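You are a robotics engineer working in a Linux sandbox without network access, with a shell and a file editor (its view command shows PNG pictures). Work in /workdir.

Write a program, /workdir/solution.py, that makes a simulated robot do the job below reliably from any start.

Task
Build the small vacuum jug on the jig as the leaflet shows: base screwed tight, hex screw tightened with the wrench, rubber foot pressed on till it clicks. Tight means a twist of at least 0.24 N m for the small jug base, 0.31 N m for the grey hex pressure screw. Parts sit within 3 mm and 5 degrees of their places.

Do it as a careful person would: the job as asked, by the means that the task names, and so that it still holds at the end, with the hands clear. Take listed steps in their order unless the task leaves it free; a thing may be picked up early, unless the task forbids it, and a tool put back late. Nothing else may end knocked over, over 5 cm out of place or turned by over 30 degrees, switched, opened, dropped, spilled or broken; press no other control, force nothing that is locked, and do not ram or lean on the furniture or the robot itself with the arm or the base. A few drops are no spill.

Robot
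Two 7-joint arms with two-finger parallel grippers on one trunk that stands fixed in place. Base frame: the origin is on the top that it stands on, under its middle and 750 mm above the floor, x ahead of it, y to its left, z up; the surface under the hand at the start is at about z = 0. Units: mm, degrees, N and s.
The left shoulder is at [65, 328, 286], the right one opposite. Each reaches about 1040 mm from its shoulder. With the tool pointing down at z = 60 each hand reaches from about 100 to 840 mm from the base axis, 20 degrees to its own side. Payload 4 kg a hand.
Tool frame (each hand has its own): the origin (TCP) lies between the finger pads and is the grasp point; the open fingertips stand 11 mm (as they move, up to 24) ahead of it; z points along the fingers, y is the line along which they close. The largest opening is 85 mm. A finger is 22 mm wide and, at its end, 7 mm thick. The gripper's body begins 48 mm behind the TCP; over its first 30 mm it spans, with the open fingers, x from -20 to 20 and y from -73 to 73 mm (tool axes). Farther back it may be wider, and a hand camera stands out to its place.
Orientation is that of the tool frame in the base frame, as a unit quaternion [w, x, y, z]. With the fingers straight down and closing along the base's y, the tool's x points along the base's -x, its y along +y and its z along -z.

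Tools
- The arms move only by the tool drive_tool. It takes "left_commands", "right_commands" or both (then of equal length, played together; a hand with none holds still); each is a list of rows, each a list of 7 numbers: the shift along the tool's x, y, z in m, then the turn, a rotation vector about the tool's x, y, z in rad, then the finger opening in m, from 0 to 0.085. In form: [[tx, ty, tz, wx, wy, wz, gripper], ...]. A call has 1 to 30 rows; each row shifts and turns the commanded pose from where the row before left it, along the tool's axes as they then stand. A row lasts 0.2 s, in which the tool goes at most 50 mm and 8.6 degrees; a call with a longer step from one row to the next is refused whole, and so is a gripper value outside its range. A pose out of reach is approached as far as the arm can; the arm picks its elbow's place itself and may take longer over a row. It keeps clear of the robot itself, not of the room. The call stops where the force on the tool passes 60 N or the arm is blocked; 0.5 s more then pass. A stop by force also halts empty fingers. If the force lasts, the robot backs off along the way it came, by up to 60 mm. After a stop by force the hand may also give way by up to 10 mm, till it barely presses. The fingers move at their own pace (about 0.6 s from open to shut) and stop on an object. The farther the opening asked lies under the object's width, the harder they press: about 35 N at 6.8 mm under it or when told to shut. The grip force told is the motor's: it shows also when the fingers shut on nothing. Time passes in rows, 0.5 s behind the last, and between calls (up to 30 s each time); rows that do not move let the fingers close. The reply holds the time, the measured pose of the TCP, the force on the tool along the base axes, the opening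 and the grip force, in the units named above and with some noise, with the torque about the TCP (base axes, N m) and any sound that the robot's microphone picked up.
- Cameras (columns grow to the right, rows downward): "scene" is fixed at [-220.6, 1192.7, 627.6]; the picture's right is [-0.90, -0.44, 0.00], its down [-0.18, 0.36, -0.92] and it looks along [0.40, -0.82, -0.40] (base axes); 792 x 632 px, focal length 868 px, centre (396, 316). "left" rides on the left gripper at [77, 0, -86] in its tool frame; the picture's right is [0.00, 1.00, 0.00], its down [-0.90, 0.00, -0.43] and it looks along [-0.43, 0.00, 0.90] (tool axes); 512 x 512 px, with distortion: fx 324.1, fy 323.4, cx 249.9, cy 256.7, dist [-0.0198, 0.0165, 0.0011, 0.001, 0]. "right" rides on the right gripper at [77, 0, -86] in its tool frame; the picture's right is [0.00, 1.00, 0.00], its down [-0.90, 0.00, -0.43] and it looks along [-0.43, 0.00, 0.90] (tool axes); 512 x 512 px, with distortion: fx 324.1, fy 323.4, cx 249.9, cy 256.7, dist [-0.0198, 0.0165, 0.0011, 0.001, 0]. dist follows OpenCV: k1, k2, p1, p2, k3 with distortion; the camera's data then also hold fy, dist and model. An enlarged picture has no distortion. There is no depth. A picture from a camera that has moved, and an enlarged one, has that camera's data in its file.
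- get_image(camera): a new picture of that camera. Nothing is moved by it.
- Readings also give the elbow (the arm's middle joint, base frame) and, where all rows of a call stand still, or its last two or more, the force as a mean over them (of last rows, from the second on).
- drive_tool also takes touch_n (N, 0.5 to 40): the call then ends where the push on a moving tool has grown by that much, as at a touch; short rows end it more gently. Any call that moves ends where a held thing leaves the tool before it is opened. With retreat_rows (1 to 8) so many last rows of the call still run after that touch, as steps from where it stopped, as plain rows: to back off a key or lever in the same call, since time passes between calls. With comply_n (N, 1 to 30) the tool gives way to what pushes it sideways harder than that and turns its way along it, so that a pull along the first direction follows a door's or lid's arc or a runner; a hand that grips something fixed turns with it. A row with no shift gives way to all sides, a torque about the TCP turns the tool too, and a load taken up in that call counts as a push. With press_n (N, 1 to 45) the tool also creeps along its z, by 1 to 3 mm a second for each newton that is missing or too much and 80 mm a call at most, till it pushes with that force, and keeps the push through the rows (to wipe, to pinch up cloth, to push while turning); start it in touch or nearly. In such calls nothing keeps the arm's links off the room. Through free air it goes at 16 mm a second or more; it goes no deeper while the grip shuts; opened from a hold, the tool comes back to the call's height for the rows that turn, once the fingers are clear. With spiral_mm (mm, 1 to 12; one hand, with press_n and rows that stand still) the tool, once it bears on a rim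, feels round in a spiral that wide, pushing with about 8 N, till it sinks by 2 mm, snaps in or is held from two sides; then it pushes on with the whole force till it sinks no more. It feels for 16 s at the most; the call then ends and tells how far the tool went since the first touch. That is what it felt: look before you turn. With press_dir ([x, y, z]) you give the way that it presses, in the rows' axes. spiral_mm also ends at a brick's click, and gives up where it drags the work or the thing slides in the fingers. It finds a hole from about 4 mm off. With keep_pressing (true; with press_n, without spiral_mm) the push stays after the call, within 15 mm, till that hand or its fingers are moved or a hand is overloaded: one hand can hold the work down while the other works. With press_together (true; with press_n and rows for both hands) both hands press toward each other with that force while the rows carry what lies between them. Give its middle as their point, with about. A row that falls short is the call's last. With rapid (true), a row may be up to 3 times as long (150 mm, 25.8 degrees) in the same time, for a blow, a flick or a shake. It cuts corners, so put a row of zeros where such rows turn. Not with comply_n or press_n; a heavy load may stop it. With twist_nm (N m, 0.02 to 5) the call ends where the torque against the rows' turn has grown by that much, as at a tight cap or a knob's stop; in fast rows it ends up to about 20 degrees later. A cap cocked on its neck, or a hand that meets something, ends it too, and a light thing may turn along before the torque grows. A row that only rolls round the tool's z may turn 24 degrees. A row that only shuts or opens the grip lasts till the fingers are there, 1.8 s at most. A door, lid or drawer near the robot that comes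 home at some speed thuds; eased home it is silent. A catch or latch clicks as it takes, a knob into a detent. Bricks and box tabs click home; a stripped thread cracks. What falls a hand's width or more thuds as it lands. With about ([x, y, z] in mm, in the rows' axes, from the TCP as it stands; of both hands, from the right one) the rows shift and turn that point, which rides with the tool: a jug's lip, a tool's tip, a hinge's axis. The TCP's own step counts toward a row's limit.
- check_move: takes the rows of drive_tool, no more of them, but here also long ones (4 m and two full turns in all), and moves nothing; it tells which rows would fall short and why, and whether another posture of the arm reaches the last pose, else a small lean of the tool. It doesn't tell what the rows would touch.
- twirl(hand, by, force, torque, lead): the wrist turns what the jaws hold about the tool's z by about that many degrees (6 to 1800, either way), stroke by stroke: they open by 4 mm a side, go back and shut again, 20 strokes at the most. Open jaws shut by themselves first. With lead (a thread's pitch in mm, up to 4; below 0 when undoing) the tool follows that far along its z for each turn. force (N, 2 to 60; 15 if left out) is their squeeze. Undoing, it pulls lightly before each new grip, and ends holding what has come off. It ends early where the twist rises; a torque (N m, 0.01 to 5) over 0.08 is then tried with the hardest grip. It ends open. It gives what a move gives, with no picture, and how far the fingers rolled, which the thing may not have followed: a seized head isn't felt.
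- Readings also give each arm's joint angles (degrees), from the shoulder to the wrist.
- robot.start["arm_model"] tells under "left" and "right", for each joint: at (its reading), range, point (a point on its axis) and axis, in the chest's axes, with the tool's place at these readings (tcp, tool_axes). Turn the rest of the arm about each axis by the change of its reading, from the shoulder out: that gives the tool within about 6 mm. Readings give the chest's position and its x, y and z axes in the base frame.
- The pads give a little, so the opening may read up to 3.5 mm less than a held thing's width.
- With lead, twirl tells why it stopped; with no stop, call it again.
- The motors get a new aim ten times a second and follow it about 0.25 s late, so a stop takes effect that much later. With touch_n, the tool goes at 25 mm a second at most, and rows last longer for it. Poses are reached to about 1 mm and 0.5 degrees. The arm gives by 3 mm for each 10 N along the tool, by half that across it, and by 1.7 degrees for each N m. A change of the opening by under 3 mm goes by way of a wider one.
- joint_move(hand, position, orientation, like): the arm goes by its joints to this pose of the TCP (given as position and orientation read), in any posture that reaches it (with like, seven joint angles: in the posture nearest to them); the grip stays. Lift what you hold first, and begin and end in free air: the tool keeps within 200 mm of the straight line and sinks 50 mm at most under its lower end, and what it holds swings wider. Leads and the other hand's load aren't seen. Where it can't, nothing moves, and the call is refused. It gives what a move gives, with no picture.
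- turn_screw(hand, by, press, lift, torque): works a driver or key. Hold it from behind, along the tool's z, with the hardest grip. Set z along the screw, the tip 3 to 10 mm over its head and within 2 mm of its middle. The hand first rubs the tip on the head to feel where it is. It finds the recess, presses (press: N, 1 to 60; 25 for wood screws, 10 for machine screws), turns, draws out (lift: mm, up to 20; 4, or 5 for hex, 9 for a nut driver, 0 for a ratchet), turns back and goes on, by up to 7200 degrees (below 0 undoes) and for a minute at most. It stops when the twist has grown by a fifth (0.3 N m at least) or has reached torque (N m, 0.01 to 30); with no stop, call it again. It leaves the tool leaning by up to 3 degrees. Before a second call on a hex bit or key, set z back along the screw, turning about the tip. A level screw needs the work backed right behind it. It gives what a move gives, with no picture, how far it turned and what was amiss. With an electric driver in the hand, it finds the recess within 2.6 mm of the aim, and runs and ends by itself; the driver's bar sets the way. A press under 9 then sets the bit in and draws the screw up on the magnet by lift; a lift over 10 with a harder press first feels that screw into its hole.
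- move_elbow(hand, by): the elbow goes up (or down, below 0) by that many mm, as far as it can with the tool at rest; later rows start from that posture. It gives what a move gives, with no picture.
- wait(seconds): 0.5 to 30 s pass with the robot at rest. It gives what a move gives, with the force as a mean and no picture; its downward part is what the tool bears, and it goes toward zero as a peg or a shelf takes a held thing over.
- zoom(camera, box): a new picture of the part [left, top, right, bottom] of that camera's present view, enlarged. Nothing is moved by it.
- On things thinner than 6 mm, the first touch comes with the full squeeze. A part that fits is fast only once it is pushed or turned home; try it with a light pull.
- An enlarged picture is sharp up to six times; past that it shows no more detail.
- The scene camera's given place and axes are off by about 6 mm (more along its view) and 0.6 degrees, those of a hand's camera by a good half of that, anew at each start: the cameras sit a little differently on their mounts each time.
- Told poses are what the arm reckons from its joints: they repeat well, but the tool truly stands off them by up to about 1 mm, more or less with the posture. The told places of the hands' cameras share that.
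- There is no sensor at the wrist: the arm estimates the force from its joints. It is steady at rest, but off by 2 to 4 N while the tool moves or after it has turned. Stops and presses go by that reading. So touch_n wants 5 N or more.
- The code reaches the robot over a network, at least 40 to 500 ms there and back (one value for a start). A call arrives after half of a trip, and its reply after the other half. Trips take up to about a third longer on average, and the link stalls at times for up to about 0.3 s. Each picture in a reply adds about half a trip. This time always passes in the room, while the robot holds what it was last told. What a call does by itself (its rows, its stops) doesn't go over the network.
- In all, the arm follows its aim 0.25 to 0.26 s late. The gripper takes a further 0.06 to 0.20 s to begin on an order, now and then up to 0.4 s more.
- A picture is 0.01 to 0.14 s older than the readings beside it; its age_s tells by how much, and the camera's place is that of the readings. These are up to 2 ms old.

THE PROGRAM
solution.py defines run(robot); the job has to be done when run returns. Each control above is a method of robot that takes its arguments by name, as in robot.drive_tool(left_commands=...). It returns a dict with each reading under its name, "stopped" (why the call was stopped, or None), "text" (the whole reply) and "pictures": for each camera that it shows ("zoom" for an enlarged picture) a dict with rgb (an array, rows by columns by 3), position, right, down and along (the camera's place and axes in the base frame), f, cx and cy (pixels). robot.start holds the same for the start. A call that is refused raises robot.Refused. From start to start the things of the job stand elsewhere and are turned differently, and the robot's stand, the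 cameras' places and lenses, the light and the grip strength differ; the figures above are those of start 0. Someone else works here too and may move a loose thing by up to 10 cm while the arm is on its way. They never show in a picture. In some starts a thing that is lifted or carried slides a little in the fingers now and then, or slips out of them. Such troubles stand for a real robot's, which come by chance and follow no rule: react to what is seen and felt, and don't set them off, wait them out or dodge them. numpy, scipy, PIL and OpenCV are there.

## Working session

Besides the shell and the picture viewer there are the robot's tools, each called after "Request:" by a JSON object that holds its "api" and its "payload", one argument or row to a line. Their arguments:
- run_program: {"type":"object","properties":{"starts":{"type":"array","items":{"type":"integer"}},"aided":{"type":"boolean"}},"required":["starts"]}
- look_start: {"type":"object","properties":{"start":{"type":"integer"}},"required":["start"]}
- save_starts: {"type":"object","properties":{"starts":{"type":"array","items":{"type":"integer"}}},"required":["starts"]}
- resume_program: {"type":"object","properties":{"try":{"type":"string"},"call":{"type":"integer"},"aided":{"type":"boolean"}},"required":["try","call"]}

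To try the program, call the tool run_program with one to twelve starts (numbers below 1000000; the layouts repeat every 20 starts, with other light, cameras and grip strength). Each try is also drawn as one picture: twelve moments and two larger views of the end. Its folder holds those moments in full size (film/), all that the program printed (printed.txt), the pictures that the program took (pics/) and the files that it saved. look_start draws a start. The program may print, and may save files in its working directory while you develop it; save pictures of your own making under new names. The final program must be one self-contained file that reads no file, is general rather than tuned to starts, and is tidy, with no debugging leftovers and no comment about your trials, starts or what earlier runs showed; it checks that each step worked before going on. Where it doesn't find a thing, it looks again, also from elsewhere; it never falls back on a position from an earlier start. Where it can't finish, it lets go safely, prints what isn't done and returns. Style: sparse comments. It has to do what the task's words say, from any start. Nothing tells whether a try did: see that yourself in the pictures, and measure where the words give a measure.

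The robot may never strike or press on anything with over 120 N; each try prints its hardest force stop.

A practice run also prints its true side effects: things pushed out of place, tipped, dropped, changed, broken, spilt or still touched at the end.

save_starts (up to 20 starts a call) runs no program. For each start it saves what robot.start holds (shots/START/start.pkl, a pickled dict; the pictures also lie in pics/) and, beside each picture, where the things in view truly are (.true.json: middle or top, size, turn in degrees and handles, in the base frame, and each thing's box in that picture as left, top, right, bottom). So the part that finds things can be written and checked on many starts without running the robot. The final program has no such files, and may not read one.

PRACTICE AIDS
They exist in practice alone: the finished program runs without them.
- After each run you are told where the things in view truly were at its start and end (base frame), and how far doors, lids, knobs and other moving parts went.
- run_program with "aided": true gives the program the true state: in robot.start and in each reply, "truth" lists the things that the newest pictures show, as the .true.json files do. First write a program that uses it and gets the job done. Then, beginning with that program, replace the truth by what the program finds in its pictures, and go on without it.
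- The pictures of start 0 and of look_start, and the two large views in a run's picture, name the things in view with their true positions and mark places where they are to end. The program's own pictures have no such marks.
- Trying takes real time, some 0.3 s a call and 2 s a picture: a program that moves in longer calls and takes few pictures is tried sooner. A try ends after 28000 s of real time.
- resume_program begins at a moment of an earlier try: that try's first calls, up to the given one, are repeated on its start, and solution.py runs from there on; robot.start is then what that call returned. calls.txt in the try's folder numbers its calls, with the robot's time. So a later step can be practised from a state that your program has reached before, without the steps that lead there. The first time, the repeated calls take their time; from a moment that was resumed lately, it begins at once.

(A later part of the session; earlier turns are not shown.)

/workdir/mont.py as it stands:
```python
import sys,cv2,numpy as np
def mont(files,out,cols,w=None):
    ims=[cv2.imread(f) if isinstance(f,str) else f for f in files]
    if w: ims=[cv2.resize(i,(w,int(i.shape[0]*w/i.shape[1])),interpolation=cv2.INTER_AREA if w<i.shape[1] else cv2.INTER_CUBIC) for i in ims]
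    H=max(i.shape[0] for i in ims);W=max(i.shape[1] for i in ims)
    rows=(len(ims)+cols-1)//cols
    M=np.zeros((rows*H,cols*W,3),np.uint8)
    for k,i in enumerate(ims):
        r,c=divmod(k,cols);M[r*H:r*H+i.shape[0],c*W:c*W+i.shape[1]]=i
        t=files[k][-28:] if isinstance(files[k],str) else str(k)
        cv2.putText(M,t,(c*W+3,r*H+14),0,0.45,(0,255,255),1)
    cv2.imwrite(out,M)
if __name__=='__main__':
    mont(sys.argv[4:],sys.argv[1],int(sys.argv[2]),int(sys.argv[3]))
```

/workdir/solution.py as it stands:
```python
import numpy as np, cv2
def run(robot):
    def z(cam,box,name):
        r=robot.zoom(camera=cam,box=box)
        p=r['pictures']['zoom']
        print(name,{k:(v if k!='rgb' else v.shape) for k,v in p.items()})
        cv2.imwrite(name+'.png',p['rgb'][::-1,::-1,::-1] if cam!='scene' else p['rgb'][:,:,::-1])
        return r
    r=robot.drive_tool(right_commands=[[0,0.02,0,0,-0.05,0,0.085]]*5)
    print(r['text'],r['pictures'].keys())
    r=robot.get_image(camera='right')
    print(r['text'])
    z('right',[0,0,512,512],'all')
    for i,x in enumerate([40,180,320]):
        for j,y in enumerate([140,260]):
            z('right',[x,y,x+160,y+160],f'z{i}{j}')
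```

Request:
{"api": "run_program", "payload": {
  "starts": [0],
  "aided": true
}}

```text
start 0: the program ran to its end; ended at 4 s after 9 calls; force stops 0; side effects: none; picture: runs/002_start0/film.png
truly, at the start (base frame, mm): small jug shell middle [295.0, 240.0, 53.0], turned 17.0 degrees; small seal ring middle [385.0, 486.0, 37.0], turned -90.0 degrees; small glass liner middle [378.0, 275.0, 29.0], turned -174.0 degrees; red rubber cushion middle [485.0, 370.0, 7.0], turned 145.0 degrees; small jug base middle [294.0, -4.0, 38.0], turned -98.0 degrees; grey hex pressure screw middle [272.0, -88.0, 11.0], turned 160.0 degrees; grey rubber foot middle [398.0, -298.0, 11.0], turned -42.0 degrees; bench socket wrench middle [448.0, -107.0, 36.0], turned -91.0 degrees; leaflet middle [593.0, 79.0, 133.0], turned -89.0 degrees
truly, at the end (base frame, mm): small jug shell middle [295.0, 240.0, 53.0], turned 17.0 degrees; small seal ring middle [385.0, 486.0, 37.0], turned -90.0 degrees; small glass liner middle [378.0, 275.0, 29.0], turned -174.0 degrees; red rubber cushion middle [485.0, 370.0, 7.0], turned 145.0 degrees; small jug base middle [294.0, -4.0, 38.0], turned -98.0 degrees; grey hex pressure screw middle [272.0, -88.0, 11.0], turned 160.0 degrees; grey rubber foot middle [398.0, -298.0, 11.0], turned -42.0 degrees; leaflet middle [593.0, 79.0, 133.0], turned -89.0 degrees; bench socket wrench middle [448.0, -107.0, 36.0], turned -91.0 degrees
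.0]
left_moment: [0.01, -0.11, 0.03]
left_opening: 85.3
left_grip_force: 0.1
left_joint angles: [110.4, -32.8, 80.3, 98.4, 32.4, 88.1, 146.9]
left_elbow: [148.1, 535.2, 643.1]
right_position: [376.2, 83.8, 338.8]
right_orientation: [0.124, 0.002, 0.992, 0.0]
right_wrist_force: [0.3, 0.0, 1.8]
right_moment: [0.1, 0.07, -0.01]
right_opening: 85.3
right_grip_force: 0.2
right_joint angles: [59.3, 23.2, -0.7, 72.9, 13.0, 76.9, 117.7]
right_elbow: [149.1, -189.8, 672.9]
right joints allow a turn about the tool's z of: [350.0, -60.0]
chest position: [0.0, -0.3, 285.9]
chest axes: [[1.0, 0.0, 0.0], [0.0, 1.0, 0.0], [0.0, 0.0, 1.0]] dict_keys([])
taken
all {'position': array([279.1,  82.9, 403.2]), 'right': array([0.0026, 1.    , 0.0015]), 'down': array([ 0.7682, -0.0029,  0.6403]), 'along': array([ 6.403e-01, -5.000e-04, -7.682e-01]), 'f': 321.4, 'cx': 250.4, 'cy': 257.3, 'age_s': 0.042, 'rgb': (512, 512, 3)}
z00 {'position': array([279.2,  82.7, 403.2]), 'right': array([0.0027, 1.    , 0.0018]), 'down': array([ 0.7682, -0.0032,  0.6402]), 'along': array([ 6.402e-01, -4.000e-04, -7.682e-01]), 'f': 1025.4, 'cx': 670.0, 'cy': 374.0, 'age_s': 0.036, 'rgb': (512, 512, 3)}
z01 {'position': array([279.2,  82.6, 403.3]), 'right': array([0.0027, 1.    , 0.002 ]), 'down': array([ 0.7682, -0.0033,  0.6402]), 'along': array([ 6.402e-01, -2.000e-04, -7.682e-01]), 'f': 1027.0, 'cx': 670.2, 'cy': -9.5, 'age_s': 0.051, 'rgb': (512, 512, 3)}
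z10 {'position': array([279.2,  82.6, 403.3]), 'right': array([0.0028, 1.    , 0.002 ]), 'down': array([ 0.7682, -0.0034,  0.6403]), 'along': array([ 6.403e-01, -2.000e-04, -7.682e-01]), 'f': 1030.7, 'cx': 223.9, 'cy': 373.8, 'age_s': 0.035, 'rgb': (512, 512, 3)}
z11 {'position': array([279.2,  82.6, 403.3]), 'right': array([0.0027, 1.    , 0.002 ]), 'down': array([ 0.7682, -0.0033,  0.6402]), 'along': array([ 6.402e-01, -2.000e-04, -7.682e-01]), 'f': 1031.2, 'cx': 224.0, 'cy': -10.6, 'age_s': 0.042, 'rgb': (512, 512, 3)}
z20 {'position': array([279.3,  82.7, 403.3]), 'right': array([0.0028, 1.    , 0.0019]), 'down': array([ 0.7682, -0.0033,  0.6403]), 'along': array([ 6.403e-01, -3.000e-04, -7.682e-01]), 'f': 1029.1, 'cx': -222.4, 'cy': 374.0, 'age_s': 0.026, 'rgb': (512, 512, 3)}
z21 {'position': array([279.2,  82.7, 403.3]), 'right': array([0.0028, 1.    , 0.0018]), 'down': array([ 0.7682, -0.0033,  0.6402]), 'along': array([ 6.402e-01, -3.000e-04, -7.682e-01]), 'f': 1030.7, 'cx': -222.9, 'cy': -10.1, 'age_s': 0.023, 'rgb': (512, 512, 3)}
```

```bash
cd /workdir; ls runs/002_start0 runs/002_start0/*/; cat runs/002_start0/calls.txt; cd runs/002_start0; python3 ../../mont.py ../../v/a.png 3 600 z21.png z11.png z01.png z20.png z10.png z00.png
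```

```text
runs/002_start0:
all.png
calls.txt
film
film.png
pics
printed.txt
solution.py
z00.png
z01.png
z10.png
z11.png
z20.png
z21.png

runs/002_start0/film/:
00_0s.png
01_0s.png
02_0s.png
03_0s.png
04_0s.png
05_0s.png
06_4s.png
07_4s.png
08_4s.png
09_4s.png
10_4s.png
11_4s.png

runs/002_start0/pics/:
000_left.json
000_left.png
000_right.json
000_right.png
000_scene.json
000_scene.png
002_right.json
002_right.png
003_zoom.json
003_zoom.png
004_zoom.json
004_zoom.png
005_zoom.json
005_zoom.png
006_zoom.json
006_zoom.png
007_zoom.json
007_zoom.png
008_zoom.json
008_zoom.png
009_zoom.json
009_zoom.png
1 1.6 s drive_tool
2 1.8 s get_image
3 2.0 s zoom
4 2.3 s zoom
5 2.5 s zoom
6 2.8 s zoom
7 3.0 s zoom
8 3.3 s zoom
9 3.5 s zoom
```

View /workdir/v/a.png

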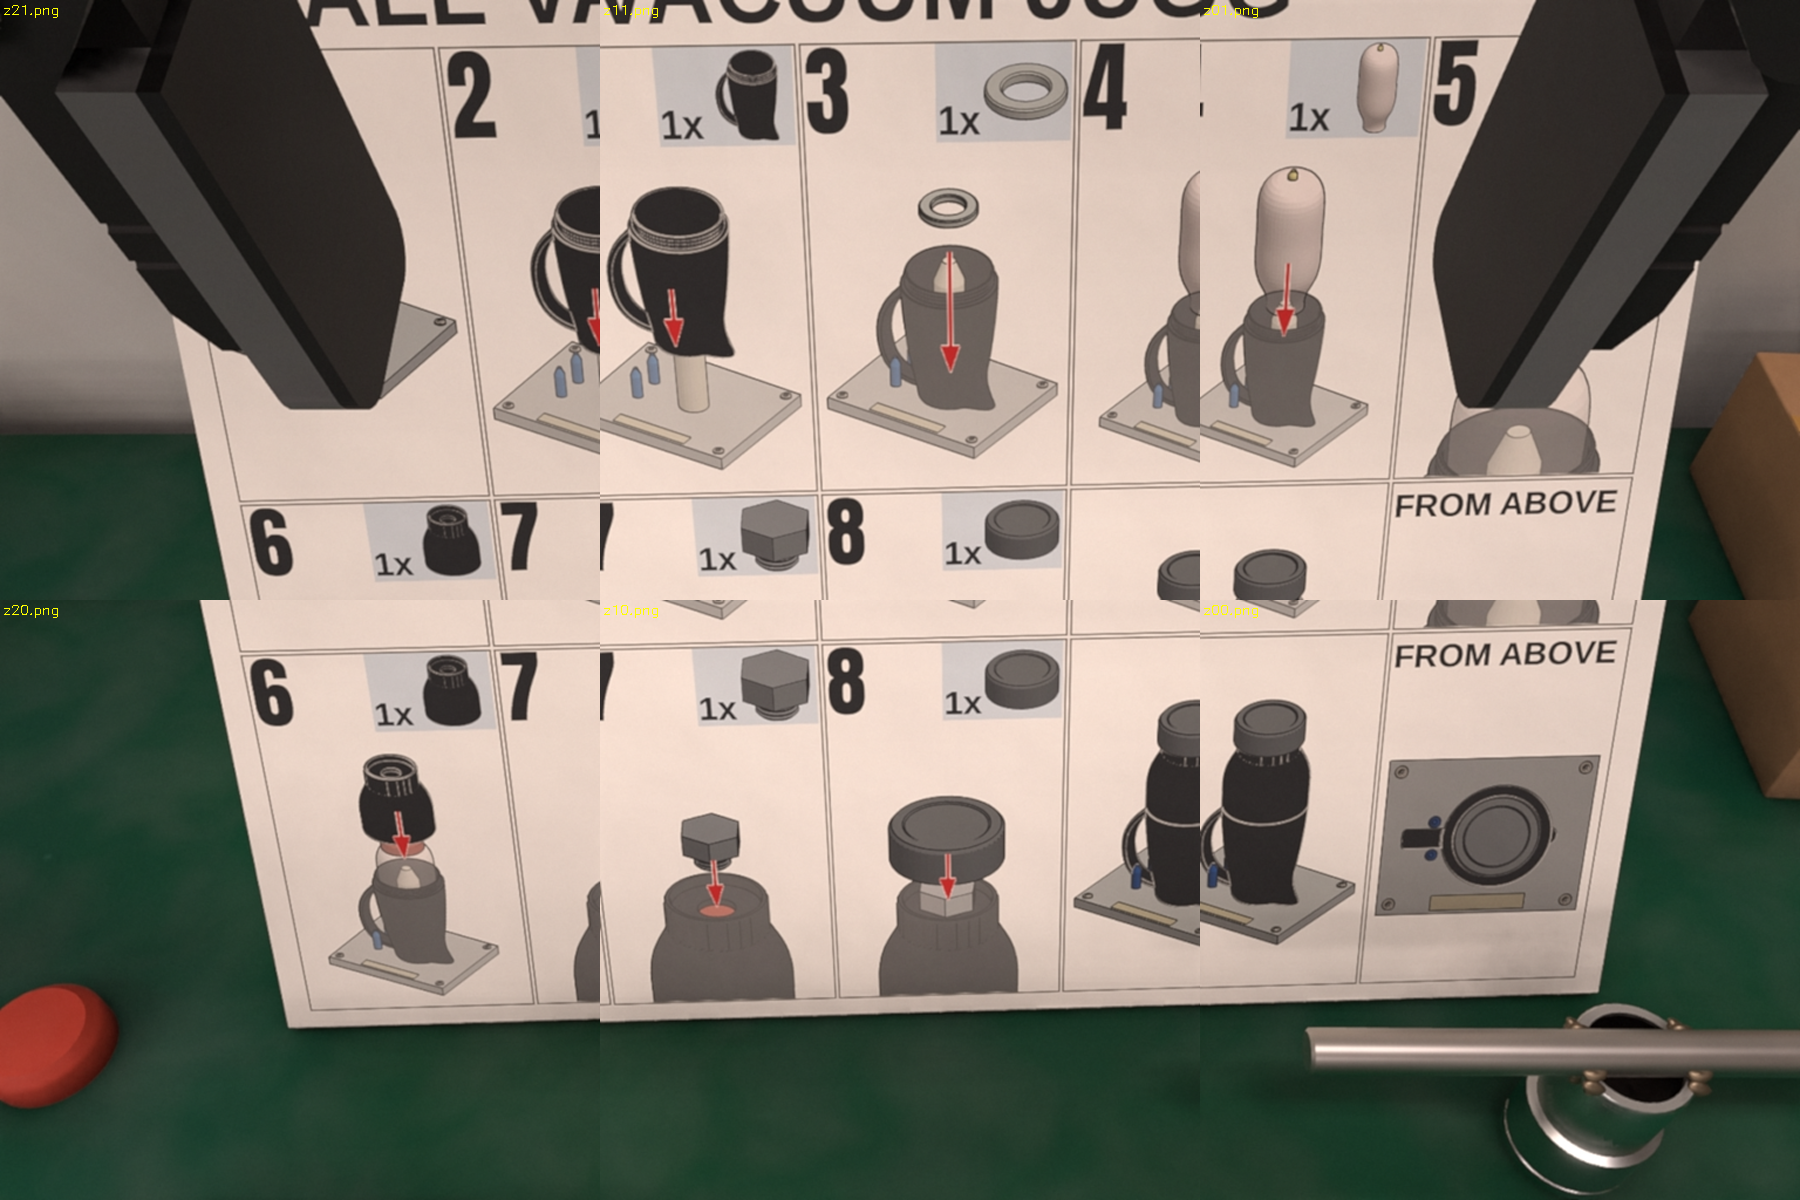

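```bash
cd /workdir; mkdir -p dev; cat > dev/lib0.py <<'E'
import numpy as np, cv2, pickle, json
from scipy.spatial.transform import Rotation as Rot
def q2R(q): return Rot.from_quat([q[1],q[2],q[3],q[0]]).as_matrix()
def R2q(R):
    q=Rot.from_matrix(R).as_quat(); return [float(q[3]),float(q[0]),float(q[1]),float(q[2])]
def Rz(a): return Rot.from_euler('z',a,degrees=True).as_matrix()
def Ry(a): return Rot.from_euler('y',a,degrees=True).as_matrix()
def Rx(a): return Rot.from_euler('x',a,degrees=True).as_matrix()
DOWN=np.diag([-1.,1,-1])
def down(yaw=0,lean=0): return Rz(yaw)@Ry(-lean)@DOWN
class Arm:
    def __init__(s,robot,side):
        s.r=robot;s.side=side;s.take(robot.start);s.grip=min(85,s.open)
    def take(s,r):
        s.last=r;h=s.side
        s.p=np.array(r[h+'_position'],float);s.R=q2R(r[h+'_orientation']);s.F=np.array(r[h+'_wrist_force']);s.M=np.array(r[h+'_moment']);s.open=r[h+'_opening'];s.q=np.array(r[h+'_joint angles'])
        return r
    def rows(s,p=None,R=None,v=45,w=8,grip=None,p0=None,R0=None):
        p0=s.p if p0 is None else p0;R0=s.R if R0 is None else R0
        p=p0 if p is None else np.array(p,float);R=R0 if R is None else R
        if grip is not None: s.grip=grip
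        rv=Rot.from_matrix(R0.T@R).as_rotvec()
        n=int(max(1,np.ceil(np.linalg.norm(p-p0)/v),np.ceil(np.degrees(np.linalg.norm(rv))/w)))
        out=[];Rc=R0
        for i in range(n):
            out.append([*(Rc.T@(p-p0)/n/1000),*(rv/n),s.grip/1000]);Rc=Rc@Rot.from_rotvec(rv/n).as_matrix()
        return [[float(x) for x in r] for r in out]
    def drive(s,rows,**k):
        for i in range(0,len(rows),30):
            r=s.take(s.r.drive_tool(**{s.side+'_commands':rows[i:i+30]},**k))
            if r['stopped']: print('STOP',s.side,r['stopped']);break
        return r
    def go(s,p=None,R=None,v=45,w=8,grip=None,**k):
        return s.drive(s.rows(p,R,v,w,grip),**k)
    def still(s,n=1,grip=None,**k):
        if grip is not None: s.grip=grip
        return s.drive([[0,0,0,0,0,0,s.grip/1000]]*n,**k)
    def say(s,t=''):
        known=('position','orientation','wrist_force','moment','opening','grip_force','joint angles','elbow','chest','time:','joints allow')
        extra=[l for l in s.last['text'].split('\n') if not any(k in l.split(':')[0]+':' for k in known)]
        print(t,s.side,'t',s.last.get('time'),'p',s.p,'z',np.round(s.R[:,2],3),'yaw',round(np.degrees(np.arctan2(-s.R[1,0],-s.R[0,0])),1),'F',s.F,'M',s.M,'open',s.open,'gf',s.last[s.side+'_grip_force'],extra)
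    def cam(s):
        c=s.p+s.R@np.array([77,0,-86.]);A=s.R@np.array([[0,1,0],[-.9025,0,-.4307],[-.4307,0,.9025]]).T
        return c,A
    def zoomat(s,P,rad,name=None):
        c,A=s.cam();k=s.r.start['pictures'].get(s.side) if 'pictures' in s.r.start else None
        if not k: k=dict(f=324,cx=252,cy=256)
        d=A.T@(np.array(P)-c);u=k['cx']+k['f']*d[0]/d[2];v=k['cy']+k['f']*d[1]/d[2];h=max(43,k['f']*rad/d[2])
        h=min(h,256);u=np.clip(u,h,512-h);v=np.clip(v,h,512-h)
        r=s.r.zoom(camera=s.side,box=[int(u-h),int(v-h),int(u-h)+int(2*h),int(v-h)+int(2*h)])
        return r
def truth(r): return {t['name']:t for t in (r['truth']['things'] if isinstance(r['truth'],dict) else r['truth'])}
def viewpose(P,dist,yaw,lean,up=8):
    R=down(yaw,lean)
    a=np.radians(25.5-up);d=R@np.array([-np.sin(a),0,np.cos(a)])
    c=np.array(P)-d*dist
    return c-R@np.array([77,0,-86.]),R
E
cat > dev/e1.py <<'E'
def run(robot):
    L=Arm(robot,'left');R=Arm(robot,'right')
    T=truth(robot.start);print(robot.start['truth'])
    def look(a,P,rad,dist,yaw,lean):
        p,Rr=viewpose(P,dist,yaw,lean,15)
        a.go([*a.p[:2],300]);a.go([*p[:2],300],Rr);a.go(p,Rr);a.say(str(np.round(p,1)));a.zoomat(P,rad)
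    look(R,T['grey hex pressure screw']['centre'],30,200,-60,50)
    look(R,T['grey hex pressure screw']['centre'],30,200,-60,0)
    look(R,T['grey rubber foot']['centre'],40,200,-130,50)
    look(R,T['grey rubber foot']['centre'],40,200,-130,0)
    look(R,T['bench socket wrench']['centre'],55,230,60,50)
    look(R,T['bench socket wrench']['centre'],55,230,0,-10)
    look(R,T['small jug base']['centre'],55,220,100,55)
    look(R,np.array(T['small jug base']['centre'])+[0,0,25],50,220,90,0)
    look(R,[385,-50,60],90,240,60,50)
    look(R,[385,-50,30],90,300,0,0)
    R.go([*R.p[:2],300]);R.go([300,-400,300],down())
    look(L,T['small jug shell']['centre'],80,250,-50,55)
    look(L,T['small jug shell']['centre'],80,250,-50,-8)
    look(L,T['small glass liner']['centre'],80,250,-50,60)
    look(L,T['small glass liner']['centre'],60,280,-50,-5)
    look(L,T['small seal ring']['centre'],40,200,-50,55)
    look(L,T['small seal ring']['centre'],40,200,-90,-5)
    look(L,T['red rubber cushion']['centre'],30,200,-90,50)
    look(L,T['red rubber cushion']['centre'],30,200,-90,-5)
E
cat dev/lib0.py dev/e1.py > solution.py
```

```text
(no output)
```

Request:
{"api": "run_program", "payload": {
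  "starts": [1],
  "aided": true
}}

```text
start 1: the program ran to its end; ended at 104 s after 74 calls; force stops 0; side effects: none; picture: runs/003_start1/film.png
truly, at the start (base frame, mm): small jug shell middle [379.0, 82.0, 53.0], turned 41.0 degrees; small seal ring middle [385.0, 286.0, 37.0], turned -90.0 degrees; small glass liner middle [498.0, 293.0, 66.0], turned 16.0 degrees; red rubber cushion middle [291.0, 266.0, 7.0], turned 124.0 degrees; small jug base middle [181.0, -60.0, 38.0], turned 53.0 degrees; grey hex pressure screw middle [299.0, -450.0, 11.0], turned 169.0 degrees; grey rubber foot middle [170.0, -334.0, 11.0], turned 17.0 degrees; leaflet middle [609.0, -134.0, 133.0], turned -87.0 degrees; bench socket wrench middle [401.0, -274.0, 36.0], turned -119.0 degrees
truly, at the end (base frame, mm): small jug shell middle [379.0, 82.0, 53.0], turned 41.0 degrees; small seal ring middle [385.0, 286.0, 37.0], turned -90.0 degrees; small glass liner middle [498.0, 293.0, 66.0], turned 16.0 degrees; red rubber cushion middle [291.0, 266.0, 7.0], turned 124.0 degrees; small jug base middle [181.0, -60.0, 38.0], turned 53.0 degrees; grey hex pressure screw middle [299.0, -450.0, 11.0], turned 169.0 degrees; grey rubber foot middle [170.0, -334.0, 11.0], turned 17.0 degrees; bench socket wrench middle [401.0, -274.0, 36.0], turned -119.0 degrees; box of cushions middle [655.0, 410.0, 30.0], turned -85.0 degrees
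 row 2 (row 2: joint 4 at its end (1 is at the shoulder); short by 27.0 mm and 0.0 degrees)']
[181.  -23.1 193.3] right t 49.0 p [181.4 -23.2 193.6] z [-0.     0.003 -1.   ] yaw 90.1 F [3.8 1.  1.1] M [0.16 0.65 0.02] open 85.1 gf 0.1 []
[ 338.2 -131.   181.9] right t 54.5 p [ 338.1 -130.5  259.6] z [ 0.379  0.663 -0.645] yaw 60.0 F [3.4 0.5 1.4] M [-0.02  0.47  0.52] open 85.1 gf 0.1 ['right hand out of reach, approached as far as the arm can: row 2 (row 2: joint 4 at its end (1 is at the shoulder); short by 39.0 mm and 0.0 degrees)']
[407.3 -50.  239. ] right t 59.0 p [407.4 -50.1 239.4] z [-0.002  0.01  -1.   ] yaw 0.0 F [-0.6  0.9  0. ] M [-0.12 -0.03 -0.05] open 85.1 gf 0.0 []
[306.4 168.5 170.4] left t 68.3 p [318.8 170.4 300.7] z [ 0.514 -0.559 -0.651] yaw -42.8 F [ 0.4 -0.5  4.7] M [ 0.45  0.25 -0.05] open 85.1 gf 0.1 ['left hand out of reach, approached as far as the arm can: row 1 (row 1: joint 4 at its end (1 is at the shoulder); short by 43.0 mm and 2.0 degrees)']
[413.3  41.1 206.9] left t 72.7 p [413.   41.1 206. ] z [-0.087  0.111 -0.99 ] yaw -50.3 F [0.3 0.8 2.5] M [-0.14 -0.1  -0.08] open 85.1 gf 0.1 []
[419.1 387.  173.1] left t 78.4 p [418.3 386.2 204.5] z [ 0.558 -0.657 -0.506] yaw -49.5 F [-0.4 -1.4  3.8] M [0.65 0.12 0.19] open 85.1 gf 0.1 ['left hand out of reach, approached as far as the arm can: row 3 (row 3: joint 2, 3, 6, 7 at its end (1 is at the shoulder); short by 31.0 mm and 0.0 degrees)']
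[525.2 260.5 252.3] left t 82.9 p [526.  261.1 252.1] z [-0.054  0.063 -0.997] yaw -50.1 F [-0.5  1.4  3. ] M [-0.28 -0.27 -0.09] open 85.1 gf 0.0 []
[341.7 337.6 133.7] left t 87.8 p [341.2 337.3 149.4] z [ 0.527 -0.626 -0.575] yaw -49.8 F [-0.2 -2.3  3. ] M [ 0.52 -0.03  0.19] open 85.1 gf 0.1 ['left hand out of reach, approached as far as the arm can: row 4 (row 4: joint 4, 7 at its end (1 is at the shoulder); short by 16.0 mm and 0.0 degrees)']
[385.  236.  143.7] left t 93.2 p [385.2 236.4 143.2] z [ 0.     0.085 -0.996] yaw -90.2 F [-2.3 -1.2  3.4] M [-0.01 -0.65 -0.18] open 85.1 gf 0.1 []
[291.  324.7 109.2] left t 98.3 p [289.6 322.9 232.4] z [ 0.005 -0.765 -0.644] yaw -89.9 F [0.5 0.5 4.7] M [ 0.45 -0.05 -0.11] open 85.1 gf 0.0 ['left hand out of reach, approached as far as the arm can: row 2 (row 2: joint 3, 6, 7 at its end (1 is at the shoulder); short by 9.0 mm and 0.0 degrees)']
[291.  216.  113.7] left t 103.8 p [290.1 216.7 113.7] z [-0.005  0.09  -0.996] yaw -90.5 F [ 1.8 -0.8  3.5] M [ 0.    0.11 -0.14] open 85.1 gf 0.1 []
```

```bash
cd /workdir; cd runs/003_start1; python3 ../../mont.py ../../v/a.png 5 400 pics/*zoom.png; sed -n 2,8p printed.txt | cut -c1-330
```

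```text
[ 269.7 -399.2  113.2] right t 5.1 p [ 270.6 -397.8  252.2] z [ 0.376 -0.663 -0.647] yaw -59.8 F [0.4 0.2 0.7] M [-0.03  0.13 -0.1 ] open 85.1 gf 0.0 ['right hand out of reach, approached as far as the arm can: row 2 (row 2: joint 4 at its end (1 is at the shoulder); short by 27.0 mm and 0.0 degrees)']
[ 319.3 -485.1  121.7] right t 9.7 p [ 319.5 -485.2  122.4] z [-0.004 -0.002 -1.   ] yaw -60.1 F [3.2 1.1 0.7] M [ 0.1   0.41 -0.1 ] open 85.1 gf 0.1 []
[ 207.7 -289.   113.2] right t 16.4 p [ 207.3 -287.8  112.9] z [-0.495 -0.584 -0.643] yaw -129.6 F [1.9 0.7 1.3] M [ 0.23  0.05 -0.03] open 85.1 gf 0.1 []
[ 143.9 -365.1  121.7] right t 20.6 p [ 156.3 -350.3  300.9] z [-0.12  -0.134 -0.984] yaw -130.3 F [3.5 2.1 0.4] M [-0.01  0.76  0.02] open 85.1 gf 0.1 ["right hand out of reach, approached as far as the arm can: row 1 (row 1: the arm would meet the robot's body; short by 36.0 mm and 2.0 degrees)"]
[ 358.6 -347.4  153. ] right t 27.8 p [ 358.  -347.9  152.7] z [ 0.38   0.666 -0.642] yaw 60.2 F [3.  0.4 1. ] M [0.03 0.72 0.55] open 85.1 gf 0.1 []
[ 459.9 -274.   167.9] right t 34.1 p [ 459.9 -273.9  167.8] z [-0.179  0.004 -0.984] yaw 0.1 F [-0.1  0.2  0.7] M [ 0.03 -0.06 -0.08] open 85.1 gf 0.1 []
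[ 195.9 -144.3  143. ] right t 43.7 p [ 197.1 -143.6  248.9] z [-0.14   0.807 -0.574] yaw 99.3 F [2.7 0.8 0.5] M [0.01 0.21 0.44] open 85.1 gf 0.1 ['right hand out of reach, approached as far as the arm can: row 2 (row 2: joint 4 at its end (1 is at the shoulder); short by 27.0 mm and 0.0 degrees)']
```

View /workdir/v/a.png

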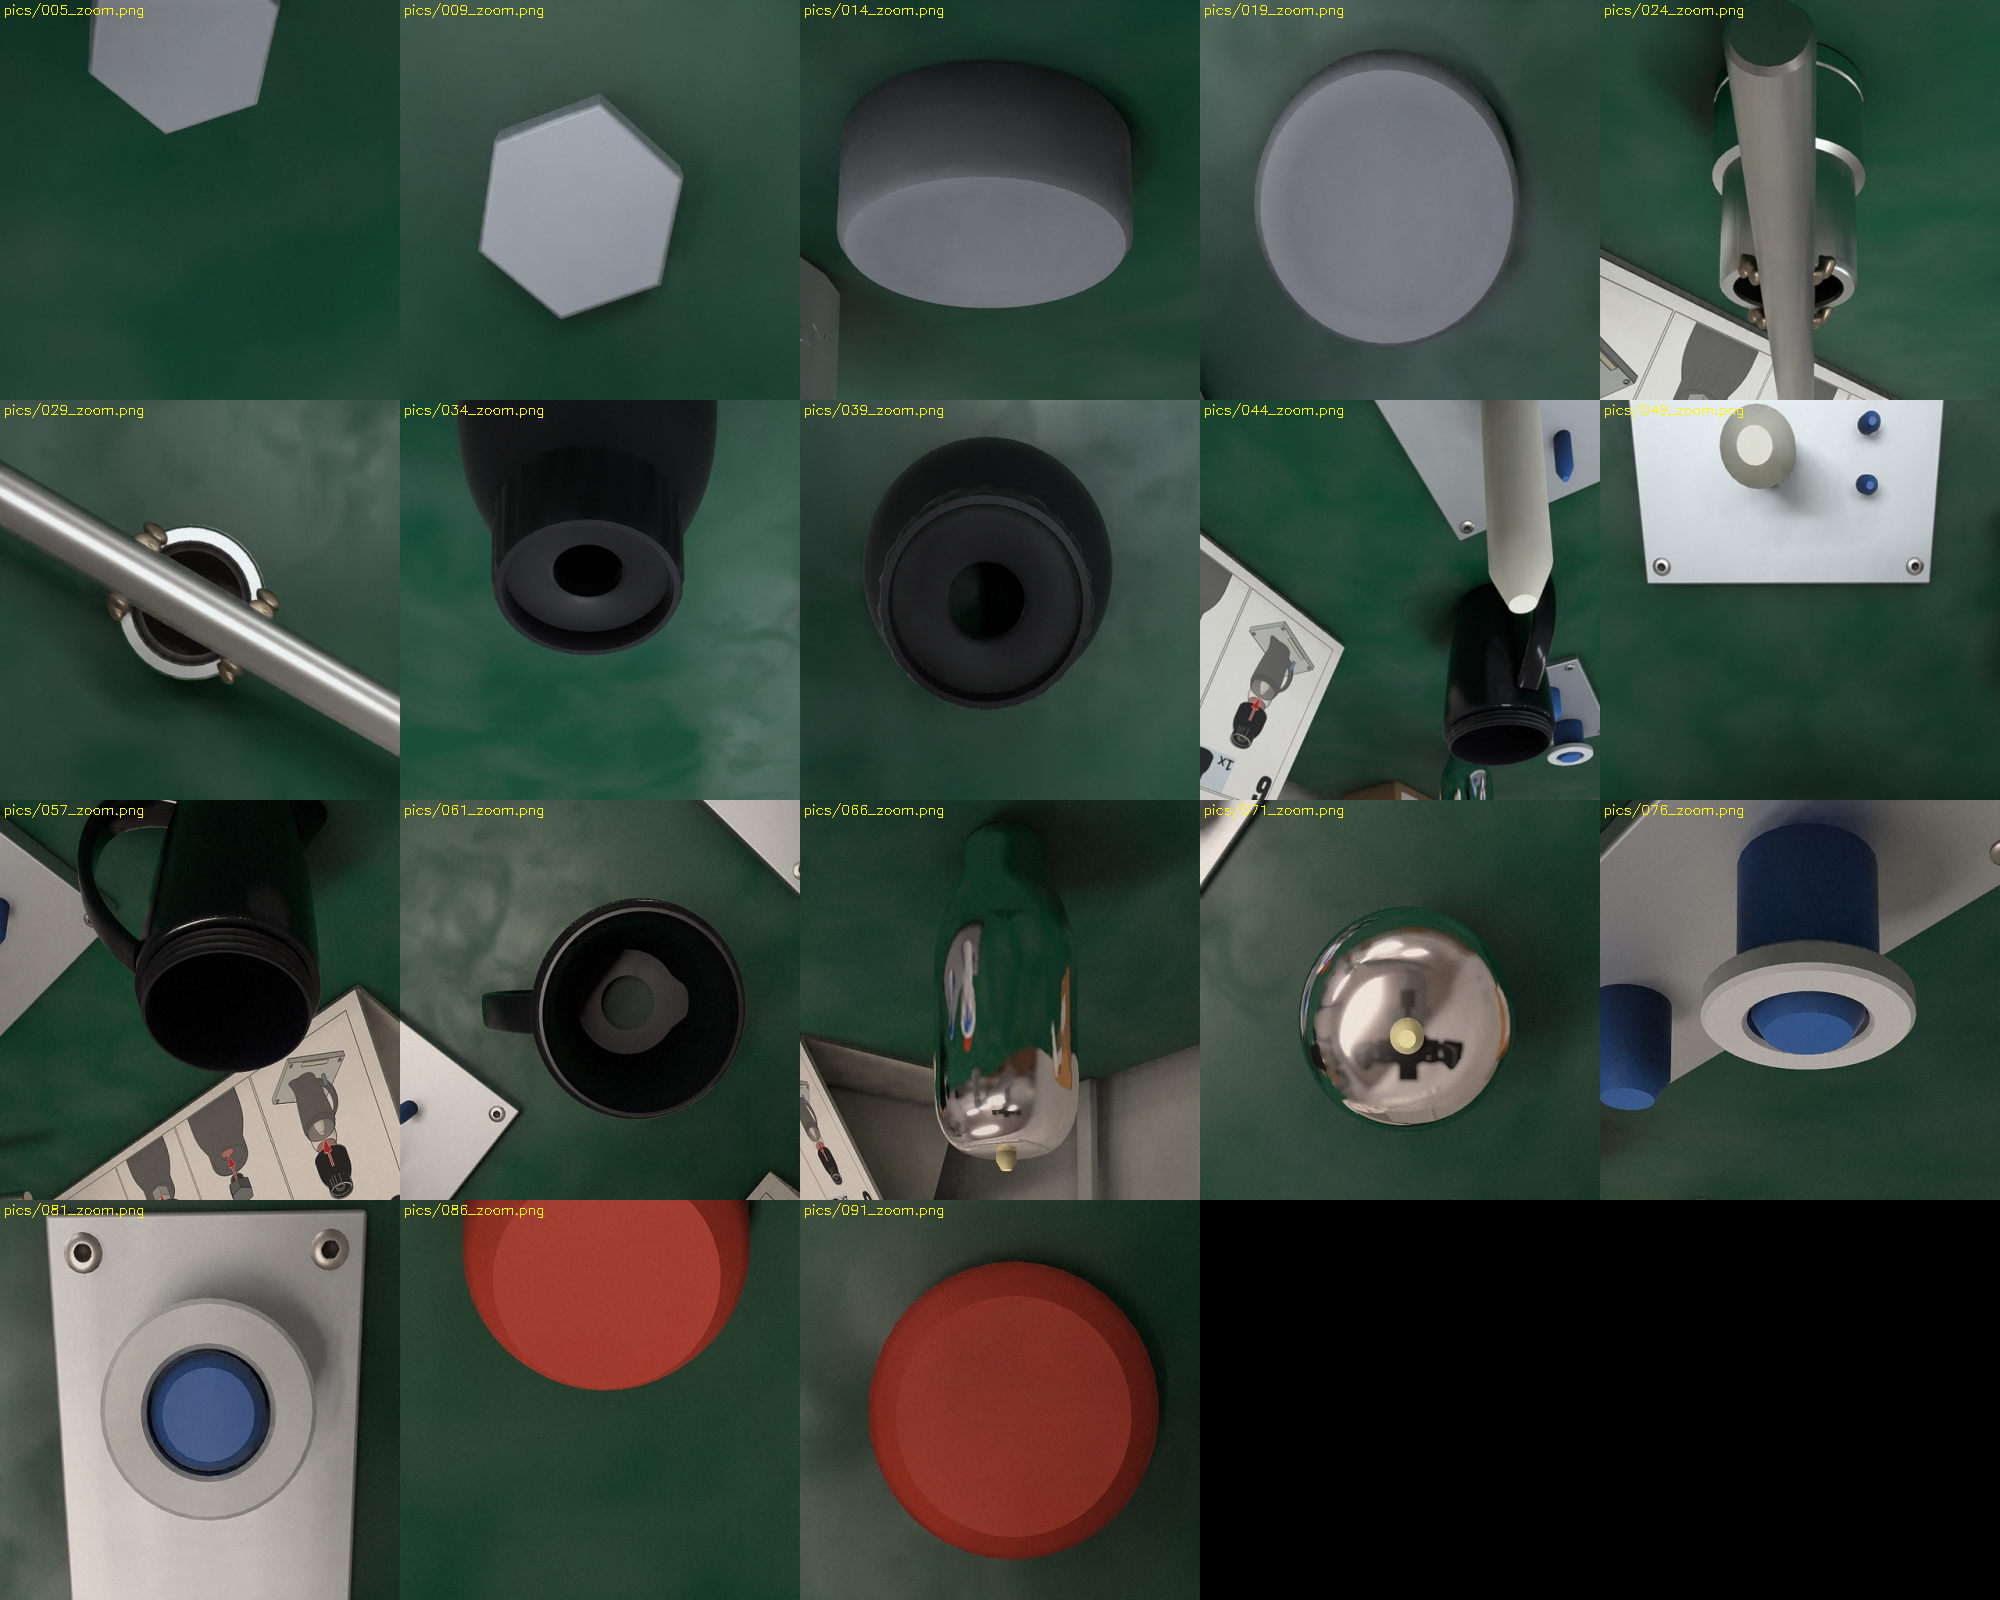

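```bash
cd /workdir; cat > dev/util.py <<'E'
import json,pickle,numpy as np,cv2,glob,os
def load(f):
    f=f.replace('.png','');p=json.load(open(f+'.json'))
    p={k:(np.array(v) if isinstance(v,list) else v) for k,v in p.items()};p['rgb']=cv2.imread(f+'.png')[:,:,::-1].copy();return p
def ray(p,u,v): return p['along']+p['right']*(u-p['cx'])/p['f']+p['down']*(v-p['cy'])/p.get('fy',p['f'])
def onz(p,u,v,z): d=ray(p,u,v);return p['position']+d*(z-p['position'][2])/d[2]
def tri(obs):
    A=np.zeros((3,3));b=np.zeros(3)
    for p,u,v in obs:
        d=ray(p,u,v);d/=np.linalg.norm(d);M=np.eye(3)-np.outer(d,d);A+=M;b+=M@p['position']
    return np.linalg.solve(A,b)
SH={'small jug shell':'shell','small seal ring':'ring','small glass liner':'liner','red rubber cushion':'cushion','small jug base':'base','grey hex pressure screw':'screw','grey rubber foot':'foot','bench socket wrench':'wrench','leaflet':'leaflet'}
def true0(s):
    return {SH.get(o['name'],o['name']):o for o in json.load(open(f'/workdir/shots/{s}/pics/000_scene.true.json'))['things']}
E
python3 - <<'E'
import sys;sys.path.insert(0,'dev')
from util import *
a=load('runs/003_start1/pics/049_zoom');b=load('runs/003_start1/pics/044_zoom');k=1.28
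print(tri([(a,154*k,45*k),(b,323*k,204*k)]))
print([onz(a,u*k,v*k,6).round(1) for u,v in [(48,182),(328,182),(61,166),(314,165)]],[onz(a,u*k,v*k,32).round(1) for u,v in [(272,21),(270,85)]])
for s in range(20):
    T=true0(s);o=f'{s:2d} '
    for n in ['shell','ring','liner','cushion','base','screw','foot','wrench']:
        if n in T:
            c=np.array(T[n]['centre'][:2]);o+=f"{n[:3]} {np.linalg.norm(c-[60,330]):3.0f}/{np.linalg.norm(c-[60,-330]):3.0f}  "
        else:o+=' '*13
    print(o)
E
python3 mont.py v/a.png 6 330 $(for s in 4 8 9 13 14 17 18 19 11; do echo shots/$s/pics/000_right.png shots/$s/pics/000_left.png; done)
```

```text
[325.51597877 -63.12339934 125.24999231]
[array([ 378.8, -123.3,    6. ]), array([379.1,  11.7,   6. ]), array([ 371.4, -116.3,    6. ]), array([371.2,   4.4,   6. ])] [array([312.5, -20.9,  32. ]), array([335.9, -20.7,  32. ])]
 0 she 252/617  rin 361/878  lin 323/683  cus 427/819  bas 408/401  scr 469/322  foo 713/340  wre 584/448  
 1 she 404/521  rin 328/696  lin 440/762  cus 240/639  bas 408/296  scr 816/267  foo 673/110  wre 694/346  
 2 she 261/499  rin 330/786  lin 213/693  cus 437/865  bas 499/335  scr 518/424  foo 588/113  wre 687/353  
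 3 she 195/712  rin 328/696  lin 193/561  cus 298/498  bas 412/280  scr 687/175  foo 549/139  wre 681/314  
 4 she 133/527  rin 275/721  lin 584/346  cus 331/556  bas 335/339  scr 610/119  foo 839/303  wre 589/206  
 5 she 251/437  rin 328/696  lin 369/533  cus 365/366  bas 587/167  scr 787/180  foo 439/281  wre 663/280  
 6 she 385/553  rin 328/696  lin 159/528  cus 288/437  bas 691/261  scr 593/287  foo 789/236  wre 746/382  
 7 she 311/602  rin 330/786  lin 463/555  cus 226/499  bas 505/255  scr 381/374  foo 642/187  wre 672/358  
 8 she 435/790  rin 328/696  lin 114/567  cus 323/494  bas 544/456  scr 708/231  foo 851/286  wre 757/386  
 9 she 300/405  rin 295/814  lin 219/639  cus 384/577  bas 118/575  scr 430/488  foo 636/193  wre 558/396  
10 she 488/529  rin 328/696  lin 440/758  cus 274/467  bas 594/441  scr 805/244  foo 679/126  wre 736/297  
11 she 227/439  rin 328/696  lin 403/834  cus 376/528  bas 482/210  scr 728/145  foo 573/407  wre 719/339  
12 she 211/462  rin 328/696  lin 207/743  cus 408/510  bas 516/222  scr 558/443  foo 702/128  wre 714/343  
13 she 247/598  rin 330/786  lin 432/753  cus 277/432               scr 664/312  foo 674/101  wre 567/413  
14 she 403/535  rin 295/814  lin 128/650  cus 158/563  bas 518/234               foo 691/227  wre 505/370  
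15 she 456/514  rin 328/696  lin 135/553  cus 463/700  bas 707/137  scr 557/275  foo 619/177  wre 659/435  
16 she 308/478  rin 328/696  lin 186/624  cus 443/559  bas 573/136  scr 542/482  foo 653/371  wre 684/240  
17 she 124/538  rin 344/909  lin 238/722  cus 165/761  bas 494/169  scr 291/373  foo 612/299  wre 474/482  
18 she 283/610               lin 134/629               bas 331/339  scr 416/249  foo 708/261  wre 540/360  
19 she 331/557  rin 275/721  lin 129/531  cus 204/762  bas 261/411  scr 477/427  foo 608/211  wre 667/333  
```

View /workdir/v/a.png

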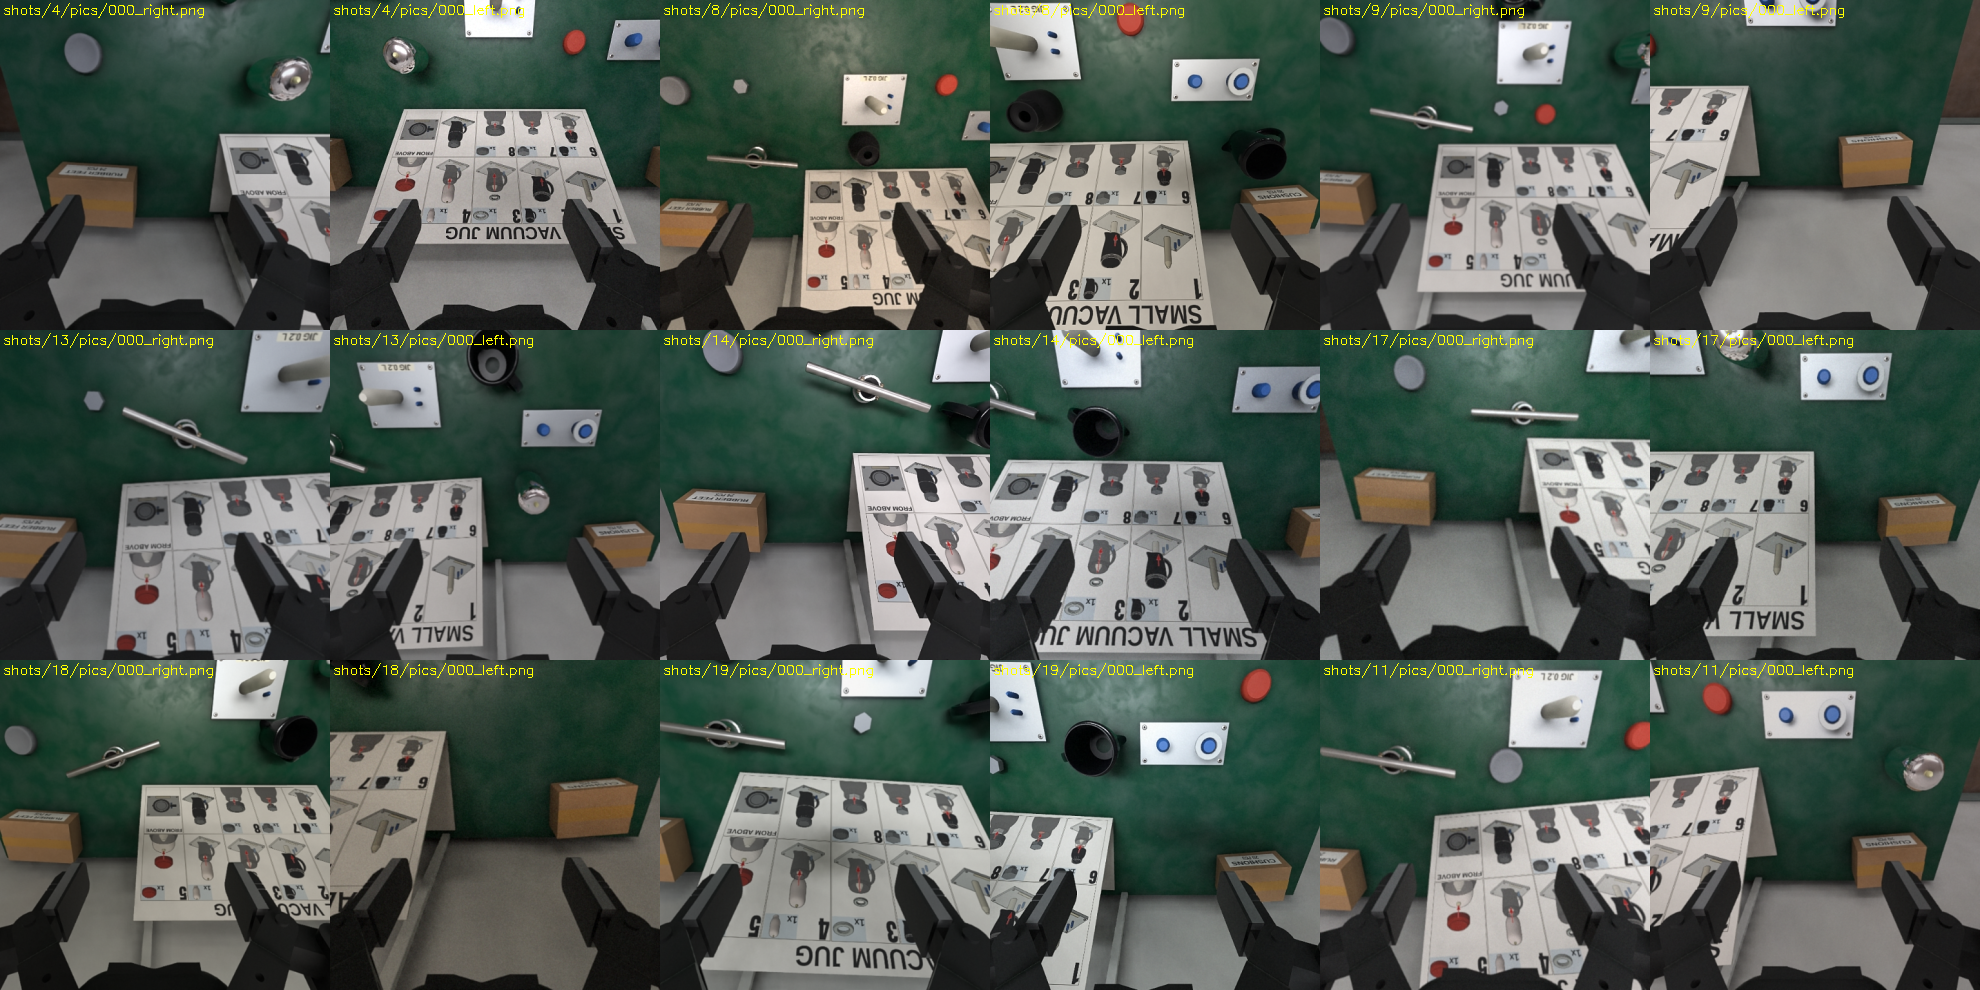

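Request:
{"api": "save_starts", "payload": {
  "starts": [20,21,22,23,24,25,26,27,28,29,30,31,32,33,34,35,36,37,38,40]
}}

```text
shots/20: start.pkl, pics/000_scene.true.json, pics/000_right.true.json, pics/000_left.true.json
shots/21: start.pkl, pics/000_scene.true.json, pics/000_right.true.json, pics/000_left.true.json
shots/22: start.pkl, pics/000_scene.true.json, pics/000_right.true.json, pics/000_left.true.json
shots/23: start.pkl, pics/000_scene.true.json, pics/000_right.true.json, pics/000_left.true.json
shots/24: start.pkl, pics/000_scene.true.json, pics/000_right.true.json, pics/000_left.true.json
shots/25: start.pkl, pics/000_scene.true.json, pics/000_right.true.json, pics/000_left.true.json
shots/26: start.pkl, pics/000_scene.true.json, pics/000_right.true.json, pics/000_left.true.json
shots/27: start.pkl, pics/000_scene.true.json, pics/000_right.true.json, pics/000_left.true.json
shots/28: start.pkl, pics/000_scene.true.json, pics/000_right.true.json, pics/000_left.true.json
shots/29: start.pkl, pics/000_scene.true.json, pics/000_right.true.json, pics/000_left.true.json
shots/30: start.pkl, pics/000_scene.true.json, pics/000_right.true.json, pics/000_left.true.json
shots/31: start.pkl, pics/000_scene.true.json, pics/000_right.true.json, pics/000_left.true.json
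shots/32: start.pkl, pics/000_scene.true.json, pics/000_right.true.json, pics/000_left.true.json
shots/33: start.pkl, pics/000_scene.true.json, pics/000_right.true.json, pics/000_left.true.json
shots/34: start.pkl, pics/000_scene.true.json, pics/000_right.true.json, pics/000_left.true.json
shots/35: start.pkl, pics/000_scene.true.json, pics/000_right.true.json, pics/000_left.true.json
shots/36: start.pkl, pics/000_scene.true.json, pics/000_right.true.json, pics/000_left.true.json
shots/37: start.pkl, pics/000_scene.true.json, pics/000_right.true.json, pics/000_left.true.json
shots/38: start.pkl, pics/000_scene.true.json, pics/000_right.true.json, pics/000_left.true.json
shots/40: start.pkl, pics/000_scene.true.json, pics/000_right.true.json, pics/000_left.true.json
```

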